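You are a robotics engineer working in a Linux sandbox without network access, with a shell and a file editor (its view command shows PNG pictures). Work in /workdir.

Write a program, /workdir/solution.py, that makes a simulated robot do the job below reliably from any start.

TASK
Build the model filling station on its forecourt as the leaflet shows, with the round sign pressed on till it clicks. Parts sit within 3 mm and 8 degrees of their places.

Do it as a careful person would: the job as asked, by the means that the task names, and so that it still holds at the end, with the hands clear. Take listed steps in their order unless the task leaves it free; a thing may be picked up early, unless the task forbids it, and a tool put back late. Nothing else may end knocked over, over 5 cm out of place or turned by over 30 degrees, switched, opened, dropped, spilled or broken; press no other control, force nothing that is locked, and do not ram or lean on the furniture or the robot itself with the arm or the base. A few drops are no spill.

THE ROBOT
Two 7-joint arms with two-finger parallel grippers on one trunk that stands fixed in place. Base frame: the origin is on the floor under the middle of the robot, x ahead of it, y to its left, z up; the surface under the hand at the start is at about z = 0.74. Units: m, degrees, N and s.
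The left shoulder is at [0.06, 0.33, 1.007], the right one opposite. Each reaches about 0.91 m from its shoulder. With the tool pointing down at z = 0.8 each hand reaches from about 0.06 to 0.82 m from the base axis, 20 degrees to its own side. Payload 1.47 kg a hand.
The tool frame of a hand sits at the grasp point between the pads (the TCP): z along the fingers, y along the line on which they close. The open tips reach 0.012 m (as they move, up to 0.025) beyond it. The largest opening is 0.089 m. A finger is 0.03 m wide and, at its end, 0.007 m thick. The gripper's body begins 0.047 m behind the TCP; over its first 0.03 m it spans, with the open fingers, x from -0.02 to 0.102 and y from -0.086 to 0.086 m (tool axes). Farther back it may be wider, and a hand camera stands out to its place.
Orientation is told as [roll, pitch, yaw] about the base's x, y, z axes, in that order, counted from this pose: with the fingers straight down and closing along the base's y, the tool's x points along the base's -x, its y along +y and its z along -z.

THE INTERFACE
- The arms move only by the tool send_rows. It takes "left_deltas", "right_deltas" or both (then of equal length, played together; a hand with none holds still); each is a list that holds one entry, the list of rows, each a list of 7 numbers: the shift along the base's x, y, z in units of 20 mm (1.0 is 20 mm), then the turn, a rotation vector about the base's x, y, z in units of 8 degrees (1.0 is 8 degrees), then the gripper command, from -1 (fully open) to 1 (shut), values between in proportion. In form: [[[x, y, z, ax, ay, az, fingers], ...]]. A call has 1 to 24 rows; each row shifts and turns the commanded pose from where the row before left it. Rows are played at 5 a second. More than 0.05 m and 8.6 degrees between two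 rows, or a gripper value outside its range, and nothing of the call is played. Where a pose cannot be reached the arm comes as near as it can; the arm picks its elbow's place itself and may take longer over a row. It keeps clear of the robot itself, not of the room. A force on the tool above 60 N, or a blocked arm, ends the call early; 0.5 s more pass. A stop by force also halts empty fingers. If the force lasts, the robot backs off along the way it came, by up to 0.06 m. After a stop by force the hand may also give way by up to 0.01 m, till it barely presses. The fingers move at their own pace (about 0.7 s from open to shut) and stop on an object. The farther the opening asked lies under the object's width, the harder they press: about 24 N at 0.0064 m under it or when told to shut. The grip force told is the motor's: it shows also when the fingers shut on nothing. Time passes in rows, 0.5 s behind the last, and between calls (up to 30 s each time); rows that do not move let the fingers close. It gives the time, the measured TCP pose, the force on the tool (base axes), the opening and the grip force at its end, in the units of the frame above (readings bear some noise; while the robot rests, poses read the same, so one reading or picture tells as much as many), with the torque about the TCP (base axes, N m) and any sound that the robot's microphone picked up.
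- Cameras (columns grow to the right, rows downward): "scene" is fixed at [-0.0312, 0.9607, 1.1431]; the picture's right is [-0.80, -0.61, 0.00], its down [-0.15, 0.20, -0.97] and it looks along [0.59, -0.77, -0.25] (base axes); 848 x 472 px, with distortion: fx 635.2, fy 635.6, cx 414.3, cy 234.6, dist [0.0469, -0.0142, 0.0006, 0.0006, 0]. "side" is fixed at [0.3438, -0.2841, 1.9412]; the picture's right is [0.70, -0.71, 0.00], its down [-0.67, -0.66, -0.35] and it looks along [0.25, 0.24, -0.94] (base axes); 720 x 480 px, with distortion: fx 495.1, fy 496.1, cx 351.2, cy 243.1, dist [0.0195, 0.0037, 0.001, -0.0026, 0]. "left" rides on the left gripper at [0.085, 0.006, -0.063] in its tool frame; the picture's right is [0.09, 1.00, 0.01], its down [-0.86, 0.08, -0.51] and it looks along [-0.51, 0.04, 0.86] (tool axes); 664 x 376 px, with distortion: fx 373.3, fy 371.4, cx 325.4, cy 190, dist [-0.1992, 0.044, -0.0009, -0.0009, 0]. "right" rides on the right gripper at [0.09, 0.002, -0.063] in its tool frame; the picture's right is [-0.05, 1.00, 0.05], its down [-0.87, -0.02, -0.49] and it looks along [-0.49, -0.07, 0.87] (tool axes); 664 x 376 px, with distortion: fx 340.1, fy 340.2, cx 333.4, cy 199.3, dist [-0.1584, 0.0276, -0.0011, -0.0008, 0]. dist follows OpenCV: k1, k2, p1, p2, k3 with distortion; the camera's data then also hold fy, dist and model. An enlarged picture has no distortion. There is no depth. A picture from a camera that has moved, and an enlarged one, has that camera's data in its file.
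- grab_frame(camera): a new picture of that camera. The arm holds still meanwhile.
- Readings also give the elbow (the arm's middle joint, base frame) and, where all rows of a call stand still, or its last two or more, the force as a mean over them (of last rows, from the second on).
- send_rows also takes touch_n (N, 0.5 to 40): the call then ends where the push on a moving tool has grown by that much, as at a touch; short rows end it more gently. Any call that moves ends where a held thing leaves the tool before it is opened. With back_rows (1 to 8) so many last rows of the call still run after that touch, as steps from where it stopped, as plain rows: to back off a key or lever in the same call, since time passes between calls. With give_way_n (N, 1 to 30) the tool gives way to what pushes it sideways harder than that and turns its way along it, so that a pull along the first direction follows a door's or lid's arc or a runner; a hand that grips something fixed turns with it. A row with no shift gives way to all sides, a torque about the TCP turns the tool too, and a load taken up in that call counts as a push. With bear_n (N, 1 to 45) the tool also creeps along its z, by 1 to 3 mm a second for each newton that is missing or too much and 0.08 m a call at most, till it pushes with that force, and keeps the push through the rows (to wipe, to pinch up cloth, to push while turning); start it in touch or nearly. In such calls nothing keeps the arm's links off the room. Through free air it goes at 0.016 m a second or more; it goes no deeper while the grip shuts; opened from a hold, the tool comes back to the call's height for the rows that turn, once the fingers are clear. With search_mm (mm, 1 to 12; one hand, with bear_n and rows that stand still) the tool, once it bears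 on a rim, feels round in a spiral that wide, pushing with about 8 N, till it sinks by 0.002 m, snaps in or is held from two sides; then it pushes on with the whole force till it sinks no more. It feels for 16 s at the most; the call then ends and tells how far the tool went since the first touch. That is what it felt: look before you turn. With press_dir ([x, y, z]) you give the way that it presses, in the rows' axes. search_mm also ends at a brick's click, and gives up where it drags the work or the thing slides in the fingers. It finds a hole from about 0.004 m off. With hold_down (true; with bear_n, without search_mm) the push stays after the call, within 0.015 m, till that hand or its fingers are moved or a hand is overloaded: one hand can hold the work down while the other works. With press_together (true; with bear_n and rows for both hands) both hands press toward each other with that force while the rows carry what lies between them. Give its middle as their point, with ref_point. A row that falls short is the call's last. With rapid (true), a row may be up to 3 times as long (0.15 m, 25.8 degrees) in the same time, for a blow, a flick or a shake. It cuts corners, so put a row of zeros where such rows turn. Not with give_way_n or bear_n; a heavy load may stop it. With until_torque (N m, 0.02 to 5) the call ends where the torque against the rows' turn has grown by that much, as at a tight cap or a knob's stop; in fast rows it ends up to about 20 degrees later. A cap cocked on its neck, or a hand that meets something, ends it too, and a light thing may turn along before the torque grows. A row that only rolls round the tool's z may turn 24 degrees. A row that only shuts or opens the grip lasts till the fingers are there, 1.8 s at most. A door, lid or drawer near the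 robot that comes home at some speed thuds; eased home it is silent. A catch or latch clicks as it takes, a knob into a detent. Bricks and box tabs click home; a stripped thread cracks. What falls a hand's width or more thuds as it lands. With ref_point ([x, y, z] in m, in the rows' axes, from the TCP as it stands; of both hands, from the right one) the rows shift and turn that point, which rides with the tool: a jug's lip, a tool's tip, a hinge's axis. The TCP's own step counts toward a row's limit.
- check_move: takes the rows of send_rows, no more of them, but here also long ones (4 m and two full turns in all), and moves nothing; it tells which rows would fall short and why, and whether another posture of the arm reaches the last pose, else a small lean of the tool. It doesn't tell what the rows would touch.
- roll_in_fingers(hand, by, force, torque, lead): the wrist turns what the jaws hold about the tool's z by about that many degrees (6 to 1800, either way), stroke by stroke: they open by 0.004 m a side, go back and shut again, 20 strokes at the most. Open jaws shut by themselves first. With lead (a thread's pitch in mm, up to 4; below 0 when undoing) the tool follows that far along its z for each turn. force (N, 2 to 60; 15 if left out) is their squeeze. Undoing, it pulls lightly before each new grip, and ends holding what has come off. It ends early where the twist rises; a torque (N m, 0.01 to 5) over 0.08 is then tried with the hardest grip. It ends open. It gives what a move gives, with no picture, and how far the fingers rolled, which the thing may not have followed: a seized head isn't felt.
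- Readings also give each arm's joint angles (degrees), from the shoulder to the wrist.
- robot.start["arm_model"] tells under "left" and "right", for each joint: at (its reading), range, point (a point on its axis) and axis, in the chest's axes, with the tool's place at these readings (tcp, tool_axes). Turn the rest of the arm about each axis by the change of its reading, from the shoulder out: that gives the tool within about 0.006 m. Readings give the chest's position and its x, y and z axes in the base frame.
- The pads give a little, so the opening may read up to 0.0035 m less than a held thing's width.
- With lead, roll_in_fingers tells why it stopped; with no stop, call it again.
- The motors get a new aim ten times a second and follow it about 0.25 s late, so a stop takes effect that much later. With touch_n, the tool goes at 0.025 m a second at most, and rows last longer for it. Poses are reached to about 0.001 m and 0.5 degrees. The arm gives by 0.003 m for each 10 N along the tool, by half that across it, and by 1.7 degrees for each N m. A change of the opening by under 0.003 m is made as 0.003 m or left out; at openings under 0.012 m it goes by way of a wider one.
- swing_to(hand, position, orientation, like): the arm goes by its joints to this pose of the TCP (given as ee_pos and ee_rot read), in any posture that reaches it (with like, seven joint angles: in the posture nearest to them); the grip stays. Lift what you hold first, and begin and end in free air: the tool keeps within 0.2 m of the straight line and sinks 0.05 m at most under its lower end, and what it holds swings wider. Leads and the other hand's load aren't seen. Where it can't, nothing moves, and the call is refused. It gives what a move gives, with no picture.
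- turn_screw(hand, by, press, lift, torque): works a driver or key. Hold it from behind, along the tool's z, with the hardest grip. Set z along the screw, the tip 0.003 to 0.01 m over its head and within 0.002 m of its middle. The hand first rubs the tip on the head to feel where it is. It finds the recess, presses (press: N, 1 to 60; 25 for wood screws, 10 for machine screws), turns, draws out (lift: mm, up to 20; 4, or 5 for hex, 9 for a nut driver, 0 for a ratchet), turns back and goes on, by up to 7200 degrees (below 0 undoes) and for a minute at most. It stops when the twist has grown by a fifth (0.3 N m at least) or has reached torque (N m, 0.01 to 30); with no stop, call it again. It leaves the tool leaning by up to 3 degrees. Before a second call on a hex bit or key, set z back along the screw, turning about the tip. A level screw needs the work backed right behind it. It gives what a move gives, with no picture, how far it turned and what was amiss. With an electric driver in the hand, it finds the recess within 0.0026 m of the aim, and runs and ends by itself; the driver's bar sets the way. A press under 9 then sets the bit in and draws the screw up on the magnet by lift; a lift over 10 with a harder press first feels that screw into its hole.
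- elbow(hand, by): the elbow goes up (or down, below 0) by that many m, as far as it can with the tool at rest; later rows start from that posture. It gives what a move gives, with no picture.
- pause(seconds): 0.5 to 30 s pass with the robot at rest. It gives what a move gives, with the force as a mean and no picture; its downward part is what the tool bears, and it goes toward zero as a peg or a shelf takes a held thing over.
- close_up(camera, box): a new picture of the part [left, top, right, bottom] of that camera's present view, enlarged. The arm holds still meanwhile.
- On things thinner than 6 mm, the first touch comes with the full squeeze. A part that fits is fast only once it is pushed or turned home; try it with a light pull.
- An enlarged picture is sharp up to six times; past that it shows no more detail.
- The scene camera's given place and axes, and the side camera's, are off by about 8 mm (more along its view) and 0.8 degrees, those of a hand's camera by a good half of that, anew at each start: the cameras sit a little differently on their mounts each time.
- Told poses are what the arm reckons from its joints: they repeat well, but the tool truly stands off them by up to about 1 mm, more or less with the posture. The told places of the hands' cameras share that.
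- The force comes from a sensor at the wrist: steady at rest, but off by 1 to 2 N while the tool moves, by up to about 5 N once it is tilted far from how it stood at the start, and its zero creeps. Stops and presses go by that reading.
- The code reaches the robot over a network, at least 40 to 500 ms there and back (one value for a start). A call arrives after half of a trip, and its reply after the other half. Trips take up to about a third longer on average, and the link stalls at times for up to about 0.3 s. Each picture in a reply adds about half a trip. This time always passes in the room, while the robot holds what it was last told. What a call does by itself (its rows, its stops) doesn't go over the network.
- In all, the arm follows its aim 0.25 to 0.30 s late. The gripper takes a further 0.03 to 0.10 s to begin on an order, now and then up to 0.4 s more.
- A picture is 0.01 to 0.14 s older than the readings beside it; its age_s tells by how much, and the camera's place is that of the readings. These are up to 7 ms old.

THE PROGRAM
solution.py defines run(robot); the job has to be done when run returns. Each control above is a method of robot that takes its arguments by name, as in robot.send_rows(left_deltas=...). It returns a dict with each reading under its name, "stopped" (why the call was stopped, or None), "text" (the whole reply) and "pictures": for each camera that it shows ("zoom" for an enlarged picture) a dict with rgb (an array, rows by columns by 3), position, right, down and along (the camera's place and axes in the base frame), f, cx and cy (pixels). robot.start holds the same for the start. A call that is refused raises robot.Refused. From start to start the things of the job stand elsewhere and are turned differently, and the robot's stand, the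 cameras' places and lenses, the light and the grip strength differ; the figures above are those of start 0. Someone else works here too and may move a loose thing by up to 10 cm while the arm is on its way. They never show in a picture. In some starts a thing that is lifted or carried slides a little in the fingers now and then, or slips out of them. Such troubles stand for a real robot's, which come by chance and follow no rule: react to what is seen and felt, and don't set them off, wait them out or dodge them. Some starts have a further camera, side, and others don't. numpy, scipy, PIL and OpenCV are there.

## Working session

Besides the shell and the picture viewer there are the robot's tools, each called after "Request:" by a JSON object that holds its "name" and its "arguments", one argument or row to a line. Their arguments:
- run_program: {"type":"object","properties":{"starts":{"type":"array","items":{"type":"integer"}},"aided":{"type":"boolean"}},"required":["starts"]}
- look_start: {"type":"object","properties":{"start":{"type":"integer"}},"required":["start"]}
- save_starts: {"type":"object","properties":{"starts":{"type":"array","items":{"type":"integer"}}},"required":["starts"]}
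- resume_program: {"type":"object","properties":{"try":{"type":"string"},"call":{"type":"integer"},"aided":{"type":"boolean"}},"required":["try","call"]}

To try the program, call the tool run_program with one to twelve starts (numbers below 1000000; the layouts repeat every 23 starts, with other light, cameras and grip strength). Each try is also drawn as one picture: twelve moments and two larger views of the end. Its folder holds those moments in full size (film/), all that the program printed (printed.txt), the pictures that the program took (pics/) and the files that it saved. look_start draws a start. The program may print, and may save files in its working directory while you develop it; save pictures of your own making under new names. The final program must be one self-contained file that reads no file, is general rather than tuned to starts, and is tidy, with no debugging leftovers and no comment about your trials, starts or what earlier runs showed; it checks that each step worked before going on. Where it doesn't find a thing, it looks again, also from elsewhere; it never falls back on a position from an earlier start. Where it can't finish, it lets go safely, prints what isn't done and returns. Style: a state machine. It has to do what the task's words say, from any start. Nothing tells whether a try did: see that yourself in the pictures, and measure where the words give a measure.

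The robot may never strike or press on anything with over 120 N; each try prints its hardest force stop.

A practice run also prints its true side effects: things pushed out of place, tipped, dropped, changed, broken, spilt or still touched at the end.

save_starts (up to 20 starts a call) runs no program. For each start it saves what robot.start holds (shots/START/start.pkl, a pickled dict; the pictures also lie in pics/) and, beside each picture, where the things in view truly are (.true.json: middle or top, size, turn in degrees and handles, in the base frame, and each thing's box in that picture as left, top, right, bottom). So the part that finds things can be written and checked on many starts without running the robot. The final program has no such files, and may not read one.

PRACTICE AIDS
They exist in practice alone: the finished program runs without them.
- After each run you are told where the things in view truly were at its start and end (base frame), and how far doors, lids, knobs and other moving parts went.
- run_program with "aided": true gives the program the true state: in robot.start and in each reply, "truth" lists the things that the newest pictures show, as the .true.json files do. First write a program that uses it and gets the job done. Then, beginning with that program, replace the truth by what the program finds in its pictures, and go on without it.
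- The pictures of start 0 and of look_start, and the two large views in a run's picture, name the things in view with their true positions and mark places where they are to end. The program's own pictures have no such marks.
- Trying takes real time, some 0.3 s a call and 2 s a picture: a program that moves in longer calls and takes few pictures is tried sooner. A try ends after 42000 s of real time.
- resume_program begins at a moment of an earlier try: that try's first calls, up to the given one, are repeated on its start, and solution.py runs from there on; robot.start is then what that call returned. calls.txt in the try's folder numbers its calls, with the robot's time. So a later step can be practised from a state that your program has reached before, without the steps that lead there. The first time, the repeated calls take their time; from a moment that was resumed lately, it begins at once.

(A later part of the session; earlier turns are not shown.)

```bash
cd /workdir && cat src/e_scene.py src/f_plan.py
```

```text
# ---------------------------------------------------------------------------- the scene

TABLE_HEIGHT = 740.0  # roughly; the pictures tell it exactly
GLIMPSED = 0.16  # likeness from which a thing counts as seen where it is expected
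RECOGNISED = 0.27  # from which it counts as seen anywhere
SURE = 0.42  # and from which no better match is sought
AT_REST = (2.5, 2.5, 1.5, 2, 2, 5)  # slack of a part that rests where it was found

# Shapes that may be taken for each other, in the order of seeking: large and colourful ones first.
KINDS = [list(alike) for _, alike in itertools.groupby(
    sorted(dict.fromkeys(step.shape for step in STEPS), key=lambda shape: (len(set(shape.channels)) == 1, -shape.radius)),
    lambda shape: shape.radius)]


@dataclass(eq=False)
class Thing:
    shape: Shape
    place: np.ndarray
    score: float = 1.0  # how well it fitted the pictures

    @property
    def boxes(self):
        return self.place @ self.shape.solids

    @property
    def middle(self):
        return carry(self.place, self.shape.middle)[0]


def boxes_of(things):
    return np.concatenate([NO_BOXES] + [thing.boxes for thing in things])


def sighted(shape, guess, views, others):
    """The part that rests near the guess."""
    score, place = locate(shape, guess, views, AT_REST, others)
    return Thing(shape, place, score)


def find(shape, views, guesses, slack):
    """The level thing of this shape near one of the guesses."""
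    found = [locate(shape, place, views, slack, NO_BOXES) for place in guesses]
    score, place = max(found, key=lambda pair: pair[0], default=(0, None))
    if score < RECOGNISED:
        raise Trouble(f"the {shape.name} is not to be seen")
    return Thing(shape, levelled(place))


def calibrated(arm, station, views):
    """Corrects the arm's camera by these views of the forecourt, and tells where they put it."""
    shape, place = station.shape, station.place
    seen = [max((locate(shape, place, [view], (spread, spread, spread, 0.7, 0.7, 1.5), NO_BOXES)
                 for spread in (5, 9, 14)), key=lambda pair: pair[0])[1] for view in views]
    for tolerance in (2, 0.4, 0.2):
        matches = [match_edges(shape, where, view, 0.8, NO_BOXES) for where, view in zip(seen, views)]
        cameras = np.array([view.camera for view in views])

        def errors(steps):
            return misfits(stepped(place, steps[:6]), cameras @ pose(steps[6:9], steps[9:]), matches)

        steps = least_errors(errors, np.zeros(12), (20, 20, 20, 0.01, 0.01, 5, 10, 10, 10, 2, 2, 2), tolerance)
        place, arm.correction = stepped(place, steps[:6]), arm.correction @ pose(steps[6:9], steps[9:])
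        seen = [place] * len(views)
    if np.median([likeness(shape, place[None], [view], NO_BOXES) for view in views]) < 0.5:
        arm.correction = BASE
        raise Trouble(f"the views of the {arm.side} camera do not agree")
    plaster = carry(place, lattice(np.arange(50, 140, 5), np.arange(-40, 20, 5), [0]))
    pixels = [np.int32(view.pixels(carry(inv(view.camera), plaster))).clip(0, view.size - 1) for view in views]
    white = np.median(np.concatenate([view.rgb[at[:, 1], at[:, 0]] for view, at in zip(views, pixels)]), axis=0)
    arm.gains = white.mean() / white
    return place


class Scene:
    """What stands where: the station as far as it is built, the loose parts and everything else."""

    def __init__(self, overview):
        shape = forecourt()
        table = lattice(np.arange(200, 1150, 8), np.arange(-750, 750, 8), [TABLE_HEIGHT + 8])
        self.station = find(shape, overview, search(shape, overview, table, [Z], NO_BOXES, 8), (10, 10, 12, 1, 1, 3))
        self.built, self.loose = [], []
        self.set_around(overview)

    def set_around(self, overview):
        """Places the board under the forecourt, and the leaflet somewhere behind the board."""
        self.table = self.station.place @ pose((0, 30, -24))  # under the middle of the board
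        self.board = self.table @ box(350, 160, (0, 8))[None]
        behind = pose(lattice(np.arange(-500, 500, 12), np.arange(130, 260, 12), [0]))
        places = (self.table @ behind[:, None] @ spin(Z, [-10, 0, 10])).reshape(-1, 4, 4)
        shape = leaflet()
        self.leaflet = find(shape, overview, places[likeliest(shape, places, overview, 150, 5)], (8, 8, 0.001, 0.001, 0.001, 1))
        self.clutter = self.crowded

    @property
    def floor(self):
        return np.concatenate([self.board, [self.table @ box(800, 500, (-40, 0))]])

    @property
    def crowded(self):
        """The layer over the table in which there may be things that were not seen."""
        return self.table @ box(900, 700, (0, 130))[None]

    def obstacles(self, *without):
        things = [thing for thing in (self.station, self.leaflet, *self.loose) if thing not in without]
        return boxes_of(things)

    def ground(self, points):
        """The points, let down onto the forecourt, the board or the table."""
        points = points * [1, 1, 0] + origin(self.table)[2] * Z
        for surface, height in ((self.board, 8), (self.station.boxes[:1], 16)):
            points[inside(points + Z, surface), 2] += height
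        return points

    def area(self, pitch):
        """Ground points wherever a part can be."""
        return self.ground(carry(self.table, lattice(np.arange(-540, 540, pitch), np.arange(-380, 260, pitch), [0])))

    def goal(self, step):
        return self.station.place @ step.goal

    def set_built(self, steps):
        self.built, self.station.shape = steps, forecourt()
        for step in steps:
            self.station.shape.join(step.shape, step.goal, marked=all(step.lead))
        self.station.shape.finished()

    def relocate(self, views):
        """Places the station anew, wherever on the board it has got to."""
        station, bare = self.station, forecourt()
        score, place = locate(station.shape, station.place, views, (6, 6, 0.3, 0.01, 0.01, 3), NO_BOXES)
        if score < SURE:
            board = self.area(6) * [1, 1, 0] + (origin(self.table)[2] + 8) * Z
            guesses = [place, *search(bare, views, board, [Z], NO_BOXES, 6)]
            place = find(station.shape, views, guesses, (8, 8, 0.3, 0.01, 0.01, 3)).place
        station.place = levelled(place)

    def examine(self, step, views, others):
        """Whether the part of this step is in its place, and the part as it is seen there."""
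        built = [Thing(other.shape, self.goal(other)) for other in self.built if other is not step]
        others = np.concatenate([others, self.station.boxes[:2], boxes_of(built + self.loose)])
        ideal = Thing(step.shape, self.goal(step))
        score, place = locate(step.shape, ideal.place, views, (1.5, 1.5, 1.5, 1.5, 1.5, 2), others)
        seen = Thing(step.shape, place, score)
        off = rotate(inv(ideal.place), seen.middle - ideal.middle)
        if any(step.lead) and not all(step.lead):
            off[0] /= 3  # along its groove, the next walls push it into place
        return score > GLIMPSED and norm(off) < 2.4 and apart(place, ideal.place)[1] < 6, seen

    def missing(self):
        """The shapes of the parts that are neither built in nor known to lie somewhere."""
        shapes = [step.shape for step in STEPS if step not in self.built]
        for thing in self.loose:
            shapes.remove(thing.shape)
        return shapes

    def settle_on(self, alike, rivals):
        """Takes the rivals that fit best for the parts of these shapes, as far as they leave each other room."""
        self.loose = [thing for thing in self.loose if thing.shape not in alike]
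        for thing in sorted(rivals, key=lambda thing: -thing.score):
            if (thing.score > RECOGNISED and thing.shape in self.missing()
                    and clearance(thing.boxes[None], self.obstacles())[0] > -3):
                self.loose.append(thing)

    def recheck(self, alike, views):
        """Places the known parts of these shapes anew, if the views show them well."""
        rivals = []
        for thing in (thing for thing in self.loose if thing.shape in alike):
            others = self.obstacles(thing)
            if sightings(thing.shape, thing.place, views, others) < 2:
                rivals.append(thing)
                continue
            rivals += [sighted(shape, varied(thing.place, np.r_[0, 0, 0, turn * Z], pose(thing.middle)), views, others)
                       for shape in alike for turn in (0, 90, 180, 270)[:4 // len(shape.twins)]]
        self.settle_on(alike, rivals)

    def seek(self, alike, views, ground, ups, sure):
        """Searches for the parts of these shapes that are missing or fit worse than this."""
        rivals = [thing for thing in self.loose if thing.shape in alike]
        doubtful = [thing for thing in rivals if thing.score < sure]
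        others = self.obstacles(*doubtful)
        for shape in alike:
            if shape in self.missing() + [thing.shape for thing in doubtful]:
                rivals += [sighted(shape, place, views, others)
                           for place in search(shape, views, ground, shape.ups[ups], others)]
        self.settle_on(alike, rivals)

    def review(self, views, wanted=()):
        """Checks the known parts and seeks the others; the wanted ones also in unusual places and postures."""
        ground = self.area(3)
        beside = ground[ground[:, 2] < origin(self.table)[2] + 12]
        for alike in KINDS:
            self.recheck(alike, views)
            self.seek(alike, views, beside, slice(alike[0].usual), SURE)
        for alike in KINDS:
            if set(alike) & set(wanted):
                self.seek(alike, views, ground, slice(None), 0)

    def map_clutter(self, views, overview):
        """Finds the wooden holders on the board, and what lies heaped on the table around it."""
        known = grown(self.obstacles(), 4)
        cells = self.area(5)
        cells = cells[inside(cells - Z, grown(self.board, [-8, -8, 0]))] + 7 * Z
        share, count = colour_share(views, cells, [CHANNEL["wood"]])
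        holders = pose(cells[(share > 0.45) & (count >= 2) & ~inside(cells, known)]) @ box(3.5, 3.5, (-7, 5))

        cells = np.concatenate([self.area(30), carry(self.table, lattice(np.arange(-540, 150, 30), [280, 310, 340, 370], [0]))])
        cells = cells[~inside(cells + Z, grown(np.concatenate([self.board, known]), 20))]
        heights, standing = np.zeros(len(cells)), np.ones(len(cells), bool)
        for height in (10, 40, 70, 100):
            standing &= colour_share([*views, *overview], cells + height * Z, [CHANNEL["table"], CHANNEL["grey"]])[0] < 0.3
            heights[standing] = height + 25
        heaps = [pose(cell) @ box(20, 20, (0, height)) for cell, height in zip(cells, heights) if height]
        self.clutter = np.array([*holders, *heaps]).reshape(-1, 4, 4)


# ---------------------------------------------------------------------------- planning

OPENING = 10.0  # how much wider than the part the fingers open
HOVER = pose(-60 * Z)  # from a grasp back to where the hand waits and looks
LIFT = pose(22 * Z)  # frees a part from its holder
WAITING = 16.0  # height over the rim of its seat at which a held part is measured
LEANS = {0: 40, 5: 15, 12: 10, 19: 7}  # sideways leans for a longer reach, and how deep the pads may then grip


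def leaning(lean, widths):
    """Leans the tool sideways about its fingertips."""
    tips = np.multiply.outer(fingertip(widths) - 4, Z)
    return pose(tips, lean * X) @ pose(-tips)


def opened(width):
    return min(width + OPENING, WIDE_OPEN)


class Grasps:
    """The ways to hold a shape: the tool's poses in its frame, their widths, depths and merits."""

    def __init__(self, shape, shell):
        turns = (spin(Y, np.arange(0, 360, 10))[:, None] @ spin(Z, [0, 180])).reshape(-1, 1, 4, 4)
        self.shell, found = shell, []
        for hold, width in shape.holds:
            tip = fingertip(width)
            shifts = pose(lattice([-11, 0, 11], [0], np.array([0, 3, 6, 9, 16, 27]) - tip))
            tools = (hold @ turns @ shifts).reshape(-1, 4, 4)
            hand = np.concatenate([finger_boxes(width + 3), grown(shell, 3)])
            tools = tools[clearance(tools[:, None] @ hand, shape.solids, 1.0) > 0.3]
            pad = lattice(np.arange(-14, 15, 2), [width / 2 - 1.5], tip - np.arange(1, 40, 2))
            touching = inside(carry(tools, pad).reshape(-1, 3), shape.solids).reshape(len(tools), -1)
            depths = (touching * (tip - pad[:, 2])).max(1)
            merits = 2.5 * np.sqrt(touching.mean(1)) + 0.005 * hold[2, 3] - 0.01 * abs(hold[0, 3])
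            found.append([column[touching.mean(1) > 0.03] for column in (tools, width + 0 * depths, depths, merits)])
        self.tools, self.widths, self.depths, self.merits = (np.concatenate(column) for column in zip(*found))

    def hands(self, chosen):
        """Boxes that the hand takes up as it opens from these grasps, in the tool frame."""
        widths, which = np.unique(self.widths[chosen], return_inverse=True)
        return np.array([np.concatenate([finger_boxes(width)[::5], finger_boxes(opened(width)), self.shell])
                         for width in widths])[which]


@dataclass
class Plan:
    """Which arm takes which thing how, and where it puts it."""
    arm: Arm
    thing: Thing
    step: Step
    grasp: np.ndarray  # the tool's pose in the thing's frame
    width: float
    lean: float

    @property
    def take(self):
        return self.thing.place @ self.grasp @ leaning(self.lean, self.width)


class Planner:
    """Finds a grasp that works where a part lies and where it belongs, or a place to regrip it."""

    def __init__(self, arms, scene):
        self.arms, self.scene = arms, scene
        shell = np.concatenate([arms[0].shell, arms[1].shell[-2:-1]])
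        self.grasps = {shape: Grasps(shape, shell) for shape in dict.fromkeys(step.shape for step in STEPS)}

    def obstacles(self, thing):
        return np.concatenate([self.scene.obstacles(thing), self.scene.clutter])

    def rate(self, thing, places, chosen, lean=0):
        """How good the chosen grasps are with the thing at these places, by arm, place and grasp."""
        grasps, obstacles = self.grasps[thing.shape], self.obstacles(thing)
        tools = places[:, None] @ grasps.tools[chosen] @ leaning(lean, grasps.widths[chosen])
        tilts = angle_between(tools[..., :3, 2], -Z)
        scores = np.full((2, *tilts.shape), -np.inf)
        where = np.argwhere((tilts < 95) & (grasps.depths[chosen] <= LEANS[abs(lean)]))
        for batch in np.array_split(where, len(where) // 600 + 1) if len(where) else ():
            hands = tools[batch[:, 0], batch[:, 1], None] @ grasps.hands(chosen[batch[:, 1]])
            aloft = clearance(hands, self.scene.floor, 2.0) > 1.5
            gaps = clearance(hands[aloft], obstacles, 10.0)
            place, grasp = batch[aloft][gaps > 2].T
            for index, arm in enumerate(self.arms) if len(place) else ():
                joints, reached = arm.solve(tools[place, grasp])
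                links = arm.body(tools[place, grasp], joints, NO_BOXES)
                reached &= clearance(links, np.concatenate([self.scene.floor, self.scene.leaflet.boxes]), 9.0) > 8
                ease = np.minimum(joints - arm.limits[:, 0], arm.limits[:, 1] - joints).min(1).clip(max=30) / 30
                camera_tilt = angle_between((tools[place, grasp] @ arm.mount)[:, :3, 2], -Z)
                score = 0.2 * gaps[gaps > 2] + ease - tilts[place, grasp] / 90 - camera_tilt / 120
                scores[index, place, grasp] = np.where(reached, score, -np.inf)
        return scores

    def takes(self, plan):
        """Whether the open hand can get to the part and lift it."""
        arm, thing, take = plan.arm, plan.thing, plan.take
        obstacles, hand = np.concatenate([self.obstacles(thing), self.scene.floor]), arm.hand(opened(plan.width))
        everything = np.concatenate([obstacles, thing.boxes])
        return (arm.passes(np.array([take, *line(take, take @ HOVER, 12)]), hand, everything)
                and arm.passes(line(take, LIFT @ take, 12), hand, obstacles)
                and clearance((LIFT @ thing.boxes)[None], obstacles)[0] > -2
                and arm.route(take @ HOVER, hand, everything, start=arm.home) is not None)

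    def puts(self, plan, start):
        """Whether the hand can bring the part from this pose of the tool to its place, and leave it there."""
        arm, step, grasp, goal = plan.arm, plan.step, plan.grasp, self.scene.goal(plan.step)
        obstacles, shut = np.concatenate([self.obstacles(plan.thing), self.scene.floor]), arm.hand(plan.width)
        tools = goal @ np.array([step.entering(10, step.depth + WAITING), step.entering(0, step.depth), BASE]) @ grasp
        loaded = np.concatenate([shut, inv(grasp) @ step.shape.solids])
        return (arm.passes(tools, shut, obstacles)
                and arm.passes(line(tools[-1] @ HOVER, tools[-1], 12), arm.hand(opened(plan.width)), obstacles)
                and arm.route(tools[0], loaded, obstacles, start=start) is not None)

    def best(self, thing, scores, steps, chosen, lean):
        """The best plan that works; scores go by arm, twin, step and chosen grasp."""
        grasps, place = self.grasps[thing.shape], thing.place
        scores = scores + RANDOM.normal(0, 0.05, scores.shape)
        for _ in range(40):
            if scores.max() == -np.inf:
                break
            arm, twin, step, grasp = np.unravel_index(scores.argmax(), scores.shape)
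            thing.place = place @ thing.shape.twins[twin]
            tool = grasps.tools[chosen[grasp]]
            plan = Plan(self.arms[arm], thing, steps[step], tool, grasps.widths[chosen[grasp]], lean)
            if self.takes(plan) and self.puts(plan, LIFT @ plan.take):
                return plan
            scores[arm, twin, step] -= 0.6 * (apart(grasps.tools[chosen], tool)[1] < 15)
            scores[arm, twin, step, grasp] = -np.inf
        thing.place = place
        return None

    def resting_places(self, thing):
        """Steps that put the thing down on the emptiest spots of the board."""
        scene = self.scene
        spots = scene.area(20)
        spots = spots[inside(spots - Z, grown(scene.board, [-25, -25, 0]))]
        rests = np.array([thing.shape.resting(up) for up in thing.shape.ups if up[2] >= 0])
        places = (pose(spots)[:, None, None] @ spin(Z, np.arange(0, 360, 30))[:, None] @ rests).reshape(-1, 4, 4)
        room = clearance(places[:, None] @ thing.shape.solids, self.obstacles(thing), 45.0)
        feet = carry(places, thing.shape.corners) * [1, 1, 0] + (origin(scene.table)[2] + 4) * Z
        room[~inside(feet.reshape(-1, 3), grown(scene.board, 5)).reshape(len(places), -1).all(1)] = 0
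        distance = np.min([norm(origin(places) - arm.shoulder, axis=1) for arm in self.arms], axis=0)
        merit = np.where(room > 12, room - 0.1 * distance + RANDOM.normal(0, 8, len(room)), -np.inf)
        merit = merit.reshape(len(spots), -1)
        order = np.argsort(-merit, axis=0)[:4] * merit.shape[1] + np.arange(merit.shape[1])
        return [Step(thing.shape, inv(scene.station.place) @ places[index], 0)
                for index in order.flat if merit.flat[index] > -np.inf]

    def direct(self, thing, step, taking, putting, lean):
        return self.best(thing, (taking + putting)[:, :, None], [step], np.arange(taking.shape[-1]), lean)

    def staged(self, thing, step, taking, putting, lean):
        """A plan that sets the thing down where it can be taken in a way that suits the step."""
        merits, rests = self.grasps[step.shape].merits, self.resting_places(thing)
        if not rests:
            return None
        places = np.array([self.scene.goal(rest) for rest in rests])
        first, second = (np.argsort(-scores + RANDOM.normal(0, spread, len(merits)))[:80]
                         for scores, spread in ((taking.max((0, 1)) + merits, 0.5), (putting.max((0, 1)), 0.8)))
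        onward = (self.rate(thing, places, second) + putting[:, :, second]).max((0, 2))
        down = self.rate(thing, places, first) + merits[first] + onward.clip(min=-5)[:, None]
        return self.best(thing, taking[:, :, None, first] + down[:, None], rests, first, lean)

    def plan(self, step):
        """A plan that builds in a part for this step, or else one that lays it ready for that."""
        merits = self.grasps[step.shape].merits
        every = np.arange(len(merits))
        things = [thing for thing in self.scene.loose if thing.shape is step.shape]
        putting = {thing: self.rate(thing, self.scene.goal(step)[None], every) + merits for thing in things}
        things = [thing for thing in things if putting[thing].max() > -np.inf]
        for way, size in [(self.direct, 0), (self.direct, 5), *itertools.product([self.staged], LEANS)]:
            options = [(self.rate(thing, thing.place @ step.shape.twins, every, lean), thing, lean)
                       for thing in things for lean in {size, -size}]
            for taking, thing, lean in sorted(options, key=lambda option: -(option[0] + merits).max()):
                plan = taking.max() > -np.inf and way(thing, step, taking, putting[thing], lean)
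                if plan:
                    return plan
        raise Trouble(f"there is no way to bring the {step.shape.name} to its place")

    def aside(self, plan):
        """The plan, changed so that it sets the held part down on the board."""
        def tilt(rest):
            return angle_between((self.scene.goal(rest) @ plan.grasp)[:3, 2], -Z).round(-1)

        for rest in sorted(self.resting_places(plan.thing), key=tilt):
            if self.puts(replace(plan, step=rest), plan.arm.tool):
                return replace(plan, step=rest)
        raise Trouble(f"there is no place to set the {plan.thing.shape.name} down")

    def pressing(self, point):
        """An arm, and a pose as upright as may be with its shut fingertips just over this point."""
        obstacles = np.concatenate([self.obstacles(None), self.scene.floor])
        for tilt, arm in itertools.product(range(0, 41, 5), self.arms):
            outward = unit((point - arm.shoulder) * [1, 1, 0])
            for roll in (0, 90, -90, 45, -45, 135, -135):
                bearing = np.degrees(np.arctan2(outward[1], outward[0])) + roll
                tool = pose(point + 10 * Z, tilt * np.cross(outward, Z)) @ spin(Z, bearing) @ spin(X, 180)
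                tool = tool @ pose(-fingertip(0) * Z)
                joints, reached = arm.solve(pose(np.outer([-30, 0, 25], Z)) @ tool)
                if reached.all() and joints[:, 3].min() > 45 and arm.route(tool, arm.hand(0), obstacles, arm.home):
                    return arm, tool
        raise Trouble("no hand gets over the sign")


def viewpoint_route(arm, points, distances, obstacles, keep_out, blockers, earlier, spread, twist):
    """A route to a camera pose that shows the points from another side than the earlier ones, or None."""
    middle = points.mean(0)
    tips = [(0, 0), *itertools.product((16, 30, 44, 58), range(0, 360, 30))]
    sides = np.array([spin(Z, bearing) @ spin(Y, tip) for tip, bearing in tips])
    eyes = (pose(middle) @ sides[:, None] @ pose(np.outer(distances, Z))).reshape(-1, 4, 4)
    covered = np.repeat([hidden(eye, points, blockers).mean() for eye in origin(eyes)], 8)
    cameras = (eyes[:, None] @ spin(Z, np.arange(0, 360, 45)) @ DOWN).reshape(-1, 4, 4)
    cost = (70 * covered + 0.08 * norm(origin(cameras) - middle, axis=1) + RANDOM.normal(0, 2, len(cameras))
            + 0.3 * np.abs(angle_between(cameras[:, :3, 2], -Z) - 28))
    if earlier:
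        cost -= angle_between(cameras[:, None, :3, 2], np.array(earlier)[:, :3, 2]).min(1).clip(max=spread)
        cost -= twist * apart(cameras[:, None], np.array(earlier))[1].min(1).clip(max=120)
    tools = cameras @ inv(arm.mount)
    upright = (angle_between(tools[:, :3, 2], -Z) < 70) & (clearance(tools[:, None] @ arm.riding, keep_out, 21.0) > 20)
    tools, cost = tools[upright], cost[upright]
    joints, reached = arm.solve(tools)
    order = np.argsort(cost + 0.1 * np.abs(joints - arm.joints).max(1) + 0.5 * (45 - joints[:, 3]).clip(0))
    order = order[reached[order]][:100]
    order = order[clearance(arm.body(tools[order], joints[order], arm.riding), obstacles) > 25]
    routes = (arm.route(tool, arm.riding, obstacles) for tool in tools[order[:8]])
    return next((route for route in routes if route is not None), None)
```

```bash
cd /workdir && cat dev/hook.py dev/lg.sh dev/ed.py
```

```text
# ============================ dev hooks
import pickle,time,traceback,os,sys
np.set_printoptions(suppress=True,linewidth=200)
LOG=open('log.txt','w'); SHOTS=[]; TRUTH={}; NOW=['',0,None]; T0=time.time()
def log(*a): print(*a,file=LOG,flush=True)
def r1(x,n=1): return np.round(x,n).tolist()
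def pp(P): return f"{r1(origin(P))} {r1(Rotation.from_matrix(P[:3,:3]).as_euler('xyz',degrees=True))}"
class Spy:
    def __init__(s,r): s.r=r; s.start=r.start; s.Refused=r.Refused; s.t=0; s.truth(r.start)
    def truth(s,rep):
        new=[t for t in rep.get('truth') or [] if 'size' in t]
        for t in new:
            same=[k for k in TRUTH if k[0]==t['name']]; cap=2 if t['name'] in('short shop wall','canopy column') else 1
            c=np.array(t['centre']); near=sorted(same,key=lambda k:norm(np.array(TRUTH[k]['centre'])-c))
            key=near[0] if near and (len(same)>=cap or norm(np.array(TRUTH[near[0]]['centre'])-c)<.011) else (t['name'],len(same))
            TRUTH[key]=t
    def __getattr__(s,n):
        def f(**k):
            try: rep=getattr(s.r,n)(**k)
            except s.Refused as e: log('   REFUSED',n,r1(k.get('like',0)),str(e)[:200]); raise
            NOW[1]+=1; s.t=rep.get('time_s',s.t); s.truth(rep); h='left' if 'left_deltas' in k or k.get('hand')=='left' else 'right'
            if n!='close_up':
                ex=[l for l in rep['text'].split('\n') if not l.startswith(('left_','right_','chest','time_s','stopped','truth','left joints','right joints')) and l.strip()]
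                B=NOW[2]; off=''
                if B and B.plan and len(B.plan.arm.load) and B.plan.arm.side==h and NOW[0] not in('take','bring'):
                    B.plan.arm.read(rep); G=B.scene.goal(B.plan.step); off=f"off {r1(B.offset())} {r1(turn_of(inv(G)@B.carried))} F {r1(np.array(rep[h+'_force'])@G[:3,:3])}"
                if NOW[0]=='press': off=f"off {r1(np.array(rep[h+'_ee_pos'])*1000)} F {rep[h+'_force']}"
                if n=='swing_to': off=f"dj {np.abs(np.array(rep[h+'_joint angles'])-k['like']).max():.0f} dp {1000*norm(np.array(rep[h+'_ee_pos'])-k['position']):.1f}"
                log(f"   #{NOW[1]} t{s.t} {n} {h[0]}",len(k.get(h+'_deltas',[[]])[0]),{a:b for a,b in k.items() if a.endswith('_n')} or '',off or f"F {rep[h+'_force']}",'w',round(rep[h+'_grip_width']*1000,1),(rep['stopped'] or '')[:110],str(ex)[:200] if ex else '')
            return rep
        return f
_vi=View.__init__
def vi(s,p,arm,depth):
    _vi(s,p,arm,depth); s.n=len(SHOTS); B=NOW[2]
    SHOTS.append(dict(p,rgb=cv2.imencode('.jpg',p['rgb'],[cv2.IMWRITE_JPEG_QUALITY,95,cv2.IMWRITE_JPEG_SAMPLING_FACTOR,cv2.IMWRITE_JPEG_SAMPLING_FACTOR_444])[1],side=arm.side,tool=arm.tool,width=arm.width,joints=arm.joints,tag=NOW[0],depth=depth,correction=arm.correction,gains=arm.gains,call=NOW[1],truth=list(TRUTH.values())))
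    log(f'   picture {s.n} {arm.side}')
View.__init__=vi
_loc=locate
def locate(shape,guess,views,slack,others,pivot=None):
    s,P=_loc(shape,guess,views,slack,others,pivot)
    if NOW[0] in('approach','aim','check','inspect','press') or sys._getframe(1).f_code.co_name in('examine','relocate'):
        d=pose(carry(guess,shape.middle)[0]) if pivot is None else pivot; d=inv(d)@P@inv(guess)@d
        log(f'   locate {shape.name} {[v.n for v in views]} {s:.2f} {pp(d)}'); CALLS.append((NOW[0],shape.name,[st.shape.name for st in NOW[2].scene.built],guess,[(v.n,v.told) for v in views],slack,others,pivot,s,P))
    return s,P
_rec=reconcile
def reconcile(items,views):
    R=_rec(items,views); log('   reconcile',*[pp(inv(i[4])@P@inv(i[1])@i[4]) for i,P in zip(items,R)]); return R
CALLS=[]
_rev=Scene.review
def rev(s,views,wanted=()):
    old=list(s.loose); t0=time.time(); _rev(s,views,wanted)
    log(f'   review {time.time()-t0:.0f}s missing',[m.name for m in s.missing()],*[f'\n     {t.shape.name} {t.score:.2f} {pp(t.place)}' for t in s.loose if t not in old])
Scene.review=rev
def wrap(name):
    f=getattr(Builder,name)
    def g(s):
        NOW[0]=name; NOW[2]=s; log(f'== {name} call {NOW[1]} real {time.time()-T0:.0f}')
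        if name in('choose','approach','bring','aim','press','inspect','recover','survey'):
            rs=[a.robot for a in s.arms]; pl=s.planner; rb=s.robot; s.robot=None; s.planner=None
            for a in s.arms: a.robot=None
            os.makedirs('st',exist_ok=True); dump((name,s,STEPS),f'st/{NOW[1]}.pkl')
            for a in s.arms: a.robot=rb
            s.robot=rb; s.planner=pl
        if STOP(s,name): return None
        try: nxt=f(s)
        except Exception as e: log('!!',repr(e)); raise
        if name=='choose' and nxt==s.approach:
            p=s.plan; tl=lambda P:round(angle_between((P@p.grasp)[:3,2],-Z))
            log(f"   PLAN {p.step.shape.name} {p.arm.side} w{p.width} tilt {tl(p.thing.place)}/{tl(s.scene.goal(p.step))} {pp(p.grasp)} {'' if p.step in STEPS else 'STAGE'}")
        if name=='calibrate': log('   cal',[pp(a.correction) for a in s.arms],pp(s.scene.station.place),'leaflet',pp(inv(s.scene.station.place)@s.scene.leaflet.place))
        return nxt
    g.__name__=name; setattr(Builder,name,g)
class Pk(pickle.Pickler):
    def persistent_id(s,o): return o.__name__ if isinstance(o,type) and o.__name__ in('Builder','Arm','Scene','Thing','Shape','Step','Plan') else None
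def flat(o,memo):
    if id(o) in memo: return memo[id(o)]
    n=type(o).__name__
    if n=='Step' and o in STEPS: return ('@step',STEPS.index(o))
    if n=='Shape': return ('@shape',o.name)
    if n in('Builder','Arm','Scene','Thing','Step','Plan'):
        r=memo[id(o)]={'@':n}; r.update({k:flat(v,memo) for k,v in vars(o).items() if k not in('optics','overview')})
        if n=='Arm': r['optics']={**o.optics,'rgb':np.zeros(o.optics['rgb'].shape[:2]+(0,))}
        return r
    if isinstance(o,list): return [flat(x,memo) for x in o]
    if isinstance(o,dict): return {'@':'dict','items':[(flat(k,memo),flat(v,memo)) for k,v in o.items()]}
    return o
def dump(x,f): pickle.dump((x[0],flat(x[1],{})),open(f,'wb'))
def unflat(o,memo):
    if isinstance(o,tuple) and len(o)==2 and isinstance(o[0],str) and o[0][0]=='@':
        return STEPS[o[1]] if o[0]=='@step' else {**{s.shape.name:s.shape for s in STEPS},'forecourt':forecourt(),'leaflet':leaflet()}[o[1]]
    if isinstance(o,list): return [unflat(x,memo) for x in o]
    if isinstance(o,dict) and '@' in o:
        if id(o) in memo: return memo[id(o)]
        if o['@']=='dict': return {unflat(k,memo):unflat(v,memo) for k,v in o['items']}
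        c=globals()[o['@']]; r=memo[id(o)]=c.__new__(c); r.__dict__.update({k:unflat(v,memo) for k,v in o.items() if k!='@'}); return r
    return o
def restore(f,robot=None):
    name,o=pickle.load(open(f,'rb')); B=unflat(o,{}); B.robot=robot
    for a in B.arms: a.robot=robot
    B.scene.set_built(B.scene.built); B.planner=Planner(B.arms,B.scene); return name,B
for _n in STATES: wrap(_n)
def run(robot):
    spy=Spy(robot); B=None
    try:
        if RESUME:
            name,B=restore(RESUME,spy); NOW[1]=int(os.path.basename(RESUME)[:-4]); B.unfold=getattr(B,name)
        else: B=Builder(spy)
        B.run()
    except Exception: print(traceback.format_exc()[-900:]); log(traceback.format_exc())
    finally:
        pickle.dump((SHOTS,list(TRUTH.values()),CALLS,{k:v for k,v in robot.start.items() if k!='pictures'}|{'pictures':{h:robot.start['pictures'][h] for h in('left','right') if h in robot.start.get('pictures',{})}}),open('shots.pkl','wb'))
        print(f'robot {spy.t:.0f} s real {time.time()-T0:.0f} s calls {NOW[1]} pics {len(SHOTS)}')
#!/bin/bash
# lg.sh run start [from-pattern] : compact log
f=$(printf "/workdir/runs/%03d_start%s/log.txt" $1 $2)
awk -v a=${3:-0} -v b=${4:-99999} '/^== /{st=$2; c=$4} c>=a&&c<=b{ if($0~/swing_to/&&$0!~/REFUSED/&&NF<=11)next; if($0~/^   picture/)next; if($0~/^== /){printf "[%s %s]",$2,$4; nl=1; next}; if($0~/send_rows/&&$0!~/off/&&NF<=11&&st!="press")next; if($0~/^     /)next; sub(/send_rows /,""); sub(/ t[0-9.]+ /," "); gsub(/, /,","); gsub(/\x27/,""); sub(/^ +/," "); print substr($0,1,175)}' $f
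def sub(f,*pairs):
    import glob
    p=glob.glob(f'/workdir/src/{f}*')[0] if len(f)==1 else '/workdir/'+f; s=open(p).read()
    for a,b in zip(pairs[::2],pairs[1::2]):
        assert s.count(a)==1,(s.count(a),a); s=s.replace(a,b)
    open(p,'w').write(s)
def between(f,a,b,new):
    import glob
    p=glob.glob(f'/workdir/src/{f}*')[0] if len(f)==1 else '/workdir/'+f; s=open(p).read()
    assert s.count(a)==1,(s.count(a),a); i=s.index(a); j=s.index(b,i+1) if b else len(s)
    open(p,'w').write(s[:i]+new+s[j:])
```

```bash
cd /workdir && cat src/b_shapes.py
```

```text
# ---------------------------------------------------------------------------- the kit

# Hue, hue spread, range of saturation, range of brightness.
COLOURS = {
    "white": (0, 999, (-1, 0.26), (0.30, 2)),
    "bright": (0, 999, (-1, 0.26), (0.56, 2)),
    "grey": (0, 999, (-1, 0.36), (0.10, 0.62)),
    "steel": (0, 999, (-1, 0.46), (0.08, 0.66)),
    "dark": (0, 999, (-1, 2), (-1, 0.40)),
    "red": (2, 24, (0.32, 2), (0.12, 2)),
    "yellow": (51, 18, (0.26, 2), (0.22, 2)),
    "green": (144, 34, (0.40, 2), (0.08, 2)),
    "grass": (82, 24, (0.33, 2), (0.20, 2)),
    "blue": (214, 24, (0.22, 2), (0.12, 2)),
    "wood": (33, 15, (0.26, 0.75), (0.25, 2)),
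    "table": (135, 55, (0.07, 0.55), (0.10, 2)),
}
CHANNEL = {name: index for index, name in enumerate(COLOURS)}


class Shape:
    """What a thing looks like, what room it takes and where it can be held.

    Its origin is the middle of its foot, with z up as it stands in the finished model.
    """

    def __init__(self, name, period=180, ups=(Z,), usual=1, play=0.5):
        self.name = name
        self.ups, self.usual = ups, usual  # the sides that can be uppermost at rest; the first so many often are
        self.play = play  # how far askew it can sit between the pads
        self.twins = spin(Z, np.arange(0, 360, period))  # turns that leave it looking the same
        self.solids = NO_BOXES
        self.edges = np.zeros((0, 4, 3))  # point, normal of one face, of the other, direction
        self.spots = np.zeros((0, 2, 3))  # point, normal
        self.channels = np.zeros(0, int)
        self.weights = np.zeros(0)
        self.holds = []  # (pose with y along the line of closing, width)

    def solid(self, piece):
        self.solids = np.concatenate([self.solids, piece[None]])

    def edge(self, a, b, normal, other_normal):
        count = int(np.clip(norm(b - a) / 2.5, 3, 20))
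        rest = np.broadcast_to([normal, other_normal, unit(b - a)], (count, 3, 3))
        points = np.linspace(a, b, count + 2)[1:-1, None]
        self.edges = np.concatenate([self.edges, np.concatenate([points, rest], axis=1)])

    def outline(self, points, normal, closed=True):
        points, normal = np.array(points, float), unit(np.array(normal, float))
        for a, b in list(zip(points, np.roll(points, -1, axis=0)))[:None if closed else -1]:
            self.edge(a, b, normal, normal)

    def dots(self, points, normals, colour, weight=1.0):
        spots = np.stack(np.broadcast_arrays(points, unit(np.array(normals, float))), axis=1)
        self.spots = np.concatenate([self.spots, spots])
        self.channels = np.r_[self.channels, [CHANNEL[colour]] * len(spots)]
        self.weights = np.r_[self.weights, [weight / len(spots)] * len(spots)]

    def patch(self, piece, faces, colour, weight=1.0, outlined=True):
        """Colours these faces of a box, over whatever colour was there."""
        covered = np.abs(carry(inv(piece), self.spots[:, 0])).max(1, initial=0) < 1.01
        covered &= (self.spots[:, 1] @ np.transpose(faces)).max(1, initial=0) > 0.9
        self.spots, self.channels, self.weights = (
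            table[~covered] for table in (self.spots, self.channels, self.weights))
        for normal in faces:
            u, v = np.roll(normal, 1), np.roll(normal, 2)
            counts = [int(np.clip(norm(rotate(piece, side)) / 3, 1, 5)) for side in (u, v)]
            grid = [normal + a * u + b * v
                    for a, b in itertools.product(*[np.linspace(-1, 1, 2 * n + 1)[1::2] for n in counts])]
            self.dots(carry(piece, np.array(grid)), normal, colour, weight)
            if outlined:
                self.outline(carry(piece, normal + np.array([u + v, u - v, -u - v, v - u])), normal)

    def block(self, piece, colour, weight=1.0):
        self.solid(piece)
        self.patch(piece, [X, -X, Y, -Y, Z, -Z], colour, weight, outlined=False)
        for along, a, b in itertools.product((X, Y, Z), (-1, 1), (-1, 1)):
            u, v = a * np.roll(along, 1), b * np.roll(along, 2)
            self.edge(*carry(piece, np.array([u + v - along, u + v + along])), u, v)

    def hold(self, axis, width, *points):
        closing = pose(turn=unit(np.cross(Y, axis)) * np.degrees(np.arccos(axis[1])))
        self.holds += [(pose(point) @ closing, width) for point in points]

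    def join(self, other, place, marked=True):
        """Takes in another shape that stands at this place, with or without its marks."""
        def moved(marks):
            return rotate(place, marks) + np.outer(np.arange(marks.shape[1]) == 0, origin(place))

        self.solids = np.concatenate([self.solids, place @ other.solids])
        if marked:
            self.edges = np.concatenate([self.edges, moved(other.edges)])
            self.spots = np.concatenate([self.spots, moved(other.spots)])
            self.channels = np.r_[self.channels, other.channels]
            self.weights = np.r_[self.weights, 0.1 * other.weights]

    def finished(self):
        """Shuffles the marks, so that the first few of them stand for all."""
        order = np.random.default_rng(0).permutation
        self.edges = self.edges[order(len(self.edges))]
        mixed = order(len(self.spots))
        self.spots, self.channels, self.weights = self.spots[mixed], self.channels[mixed], self.weights[mixed]
        self.corners = corners(self.solids)
        self.middle = (self.corners.min(0) + self.corners.max(0)) / 2
        self.radius = norm(self.corners - self.middle, axis=1).max()
        return self

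    def core(self, rest):
        """A copy whose first marks are those that a turn about the upright moves least, in this pose."""
        def order(marks):
            downward = rotate(rest, marks[:, 1:3])[..., 2].max(1) < -0.5
            return np.argsort(norm(carry(rest, marks[:, 0])[:, :2], axis=1).clip(14) + 999 * downward, kind="stable")

        core, first = copy.copy(self), order(self.spots)
        core.spots, core.channels, core.weights = self.spots[first], self.channels[first], self.weights[first]
        core.edges = self.edges[order(self.edges)]
        return core

    def resting(self, up):
        """Its pose on a level surface through the origin, with this direction of it upward."""
        axis = unit(np.cross(up, Z)) if abs(up[2]) < 1 else X
        turned = spin(axis, np.degrees(np.arccos(up[2]))) @ pose(-self.middle)
        return pose(-Z * carry(turned, self.corners)[:, 2].min()) @ turned


def wall(name, half, period=180):
    shape = Shape(name, period, ups=(Z, Y, X, -Z) + (-Y, -X) * (period == 360))
    shape.block(box(half, 4, (0, 76)), "white")
    shape.patch(box(half, 4, (62, 67)), [Y, -Y], "red", 1.5)
    shape.patch(box(half, 4, (62, 67)), [X, -X], "red", 0.3, outlined=False)
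    shape.hold(Y, 8, (0, 0, 70))
    if half < 40:
        shape.hold(X, 2 * half, (0, 0, 68), (0, 0, 40))
    else:
        shape.hold(Y, 8, (-28, 0, 70), (28, 0, 70), (-49, 0, 50), (49, 0, 50))
        shape.hold(Z, 76, (-30, 0, 38), (0, 0, 38), (30, 0, 38))
    return shape


def short_wall():
    return wall("short wall", 17.6).finished()


def back_wall():
    shape = wall("long wall", 55)
    shape.patch(box(9.5, 4, (43, 55)), [Y, -Y], "dark", 0.7)
    return shape.finished()


def shop_front():
    shape = wall("shop front", 55, period=360)
    shape.patch(box(9.5, 4, (43, 55)), [Y], "white", 0.7, outlined=False)
    shape.patch(box((-46, 6.5), 4, (24.5, 55.3)), [-Y], "dark", 0.7)
    shape.patch(box((20, 42.5), 4, (11.3, 55.3)), [-Y], "red", 0.7)
    return shape.finished()


def roof():
    shape = Shape("roof", ups=(Z, -Z, Y))
    shape.block(box(58.6, 28.1, (4.2, 11.3)), "red", 0.5)
    shape.patch(box(55.05, 24.75, (4.2, 12.3)), [Z], "grey")
    shape.dots([(x, y, 12) for x in (-50, -25, 0, 25, 50) for y in (-26.5, 26.5)]
               + [(x, y, 12) for x in (-57, 57) for y in (-15, 0, 15)], Z, "red")
    shape.block(box(8.7, 6.6, (12.3, 18.3)), "white", 0.1)
    shape.solid(box(46.5, 17.3, (0, 4.2)))
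    shape.patch(box(46.5, 17.3, (4, 11)), [-Z], "white")
    shape.hold(Y, 57, (0, 0, 8.5), (-28, 0, 8.5), (28, 0, 8.5))
    return shape.finished()


def pump(colour):
    shape = Shape(colour + " pump", ups=(Z, Y, X))
    shape.block(box(10, 7, (0, 46)), colour)
    shape.patch(box(7.1, 7, (29.3, 42)), [Y, -Y], "white", 0.3)
    shape.solid(box(6.5, 4.5, (46, 59)))
    shape.patch(box(5, 4, (49, 58.5)), [Y, -Y, Z], "white", 0.5, outlined=False)
    shape.hold(Y, 14, (0, 0, 40))
    shape.hold(X, 20, (0, 0, 40))
    return shape.finished()


def column():
    shape = Shape("column", period=90, ups=(Z, Y))
    shape.block(box(6, 6, (0, 96)), "white")
    shape.patch(box(6, 6, (15, 33)), [X, -X, Y, -Y], "red", 0.7)
    shape.block(box(3.5, 3.5, (96, 100.5)), "white", 0.1)
    for axis in (X, Y):
        shape.hold(axis, 12, (0, 0, 90), (0, 0, 74), (0, 0, 56))
    return shape.finished()


def canopy():
    shape = Shape("canopy", ups=(Z, -Z, Y))
    shape.block(box(78, 27, (0, 12)), "white")
    shape.patch(box(76, 27, (2, 10)), [Y, -Y], "red", 0.4, outlined=False)
    for x in (-60, 60):
        shape.patch(box((x - 3.8, x + 3.8), 3.8, (0, 1)), [-Z], "grey", 0.3)
    shape.hold(Y, 54, (0, 0, 8.5), (-30, 0, 8.5), (30, 0, 8.5))
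    return shape.finished()


def pole():
    shape = Shape("pole", ups=(Z, Y, X))
    shape.block(box(6, 4, (0, 94)), "steel")
    shape.block(box(4, 2.3, (94, 99.5)), "steel", 0.1)
    for axis, width in ((X, 12), (Y, 8)):
        shape.hold(axis, width, (0, 0, 88), (0, 0, 72), (0, 0, 54))
    return shape.finished()


def sign():
    shape = Shape("sign", ups=(Y, Z), usual=2, play=4)
    shape.block(box(10, 7, (0, 11)), "yellow", 0.5)
    disc = pose(31 * Z)
    spokes = rotate(spin(Y, np.arange(0, 360, 22.5)), X)
    for angle in (0, 45, 90, 135):
        shape.solid(disc @ spin(Y, angle) @ box(21, 5.15, 8.7))
    shape.dots(carry(disc, 22 * spokes), spokes, "yellow")
    for side in (Y, -Y):
        face = pose(5.15 * side) @ disc
        shape.dots(carry(face, 18.5 * spokes), side, "red")
        shape.dots(carry(face, 14.5 * spokes[np.abs(spokes[:, 2]) > 0.6]), side, "white", 0.5)
        for radius, outer in ((22, spokes), (17, side + 0 * spokes)):
            ring = [carry(face, radius * spokes), side + 0 * spokes, outer, np.cross(spokes, Y)]
            shape.edges = np.concatenate([shape.edges] + 2 * [np.stack(ring, axis=1)])
    shape.hold(Y, 10.3, (0, 0, 36))
    for spoke in spokes[[0, 1, 2, -1, -2]]:
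        shape.hold(spoke, 44, (0, 0, 31))
    return shape.finished()


def taxi():
    shape = Shape("taxi", period=360, ups=(Z, Y, -Y), play=2)
    for piece in (box(55, 19.5, (5, 18)), box(41, 20.5, (0, 16)), box((-25, 11), 15, (18, 33))):
        shape.solid(piece)
    for x, z in (((-52, -36), 20), ((-22, -12), 31), ((0, 9), 31), ((24, 50), 19)):
        shape.patch(box(x, 14, (z - 1, z)), [Z], "yellow", 0.4, outlined=False)
    shape.patch(box(20, 20.4, (7, 16)), [Y, -Y], "yellow", outlined=False)
    for side in (1, -1):
        flank = np.array([1, side, 1])
        shape.outline(flank * [(-31.9, 17.3, 19), (21.2, 17.3, 19), (10, 15.3, 30.3), (-23.1, 15.3, 30.3)],
                      flank * [0, 1, 0.25])
        shape.dots(flank * [(x, 16.3, 24.5) for x in (-22, -14, -7, 3, 10)], flank * [0, 1, 0.25], "dark", 0.5)
        arch = np.array([(-9.5, 20.4, 5.4), (-6.5, 20.4, 14.3), (0, 20.4, 16.8), (6.5, 20.4, 14.3), (9.5, 20.4, 5.4)])
        shape.outline(flank * np.concatenate([arch - 33.75 * X, arch + 33.75 * X]), side * Y, closed=False)
        shape.edge(flank * [-45, 19.5, 17], flank * [45, 19.5, 17], Z, Z)
    for top, bottom in ((11.6, 20.3), (-25.2, -32.5)):
        normal = (np.sign(top), 0, 1)
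        shape.outline([(top, -14, 30.2), (top, 14, 30.2), (bottom, 16, 20.8), (bottom, -16, 20.8)], normal)
        shape.dots([((top + bottom) / 2, y, 25.5) for y in (-9, -3, 3, 9)], normal, "dark", 0.4)
    for x, z in ((54, 16), (-55.5, 18)):
        shape.edge(np.array([x, -13, z]), np.array([x, 13, z]), Z, Z)
    shape.hold(Y, 41, *[(x, 0, 14) for x in (-42, -21, 0, 21, 42)])
    return shape.finished()


def forecourt():
    def level(x, y, half_x, half_y, z):
        return box((x - half_x, x + half_x), (y - half_y, y + half_y), (z - 1, z))

    shape = Shape("forecourt", period=360)
    shape.block(box(150, 95, (-16, 0)), "white", 0.05)
    shape.patch(box(150, 95, (-1, 0)), [Z], "white", outlined=False)
    shape.patch(level(-68, 57, 75, 31, 0.4), [Z], "grass")
    shape.patch(level(-40, -66, 43.5, 22.7, 0), [Z], "grey", 0.2)
    shape.solid(level(-40, -12, 78, 14, 4) @ np.diag([1, 1, 7, 1]) @ pose(-0.86 * Z))
    for rim in ((82, 58, 55.3, 26.3, 0), (82, 58, 46.7, 17.7, 0), (118, -62, 6.3, 4.3, 0),
                (-100, -12, 6.3, 6.3, 4), (20, -12, 6.3, 6.3, 4),
                (-60, -12, 10.3, 7.3, 4), (-20, -12, 10.3, 7.3, 4)):
        shape.outline(carry(level(*rim), np.array([Z + X + Y, Z + X - Y, Z - X - Y, Z - X + Y])), Z)
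    return shape.finished()


def leaflet():
    shape, sheet = Shape("leaflet", period=360), Shape("sheet")
    sheet.dots(lattice(np.arange(-200, 201, 25), [0], np.arange(10, 300, 25)), -Y, "bright", 10)
    sheet.outline([(-210, 0, 300), (-210, 0, 150), (-210, 0, 70), (-210, 0, 0),
                   (210, 0, 0), (210, 0, 70), (210, 0, 150), (210, 0, 300)], -Y, closed=False)
    sheet.solid(box(214, (0, 12), (0, 304)))
    shape.join(sheet, spin(X, -27))
    shape.solid(box(214, (65, 195), (0, 110)))
    return shape.finished()


@dataclass(eq=False)
class Step:
    """A step of the leaflet: the part, its pose on the forecourt, and how it goes in."""
    shape: Shape
    goal: np.ndarray
    depth: float  # of its seat
    lead: tuple = (0, 0)  # the corner of its foot that is leaned into a tight socket first
    clicks: bool = False

    @property
    def side(self):
        return np.array([*self.lead, 0.0])

    @property
    def corner(self):
        return self.side * np.diag(self.shape.solids[0])[:3]

    def entering(self, outward, height, lean=1.0):
        """Its pose over the goal, leaned toward the leading corner and shifted that way."""
        tilt = lean * self.side * np.minimum(4, np.degrees(1 / np.diag(self.shape.solids[0])[:3]))
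        return pose(self.corner + outward * self.side + height * Z, np.cross(Z, tilt)) @ pose(-self.corner)


SHORT_WALL, COLUMN = short_wall(), column()
STEPS = [
    Step(SHORT_WALL, pose((31, 58, -10), 90 * Z), 10, (0, 1)),
    Step(SHORT_WALL, pose((133, 58, -10), 90 * Z), 10, (0, -1)),
    Step(back_wall(), pose((82, 80, -10)), 10, (1, 1)),
    Step(shop_front(), pose((82, 36, -10)), 10, (1, -1)),
    Step(roof(), pose((82, 58, 62)), 4),
    Step(pump("red"), pose((-60, -12, -4)), 8, (-1, -1)),
    Step(pump("green"), pose((-20, -12, -4)), 8, (1, -1)),
    Step(COLUMN, pose((-100, -12, -10)), 14, (-1, -1)),
    Step(COLUMN, pose((20, -12, -10)), 14, (1, -1)),
    Step(canopy(), pose((-40, -12, 86)), 5),
    Step(pole(), pose((118, -62, -10)), 10, (1, -1)),
    Step(sign(), pose((118, -62, 84)), 6, clicks=True),
    Step(taxi(), pose((-40, -66, 0)), 2),
]
```

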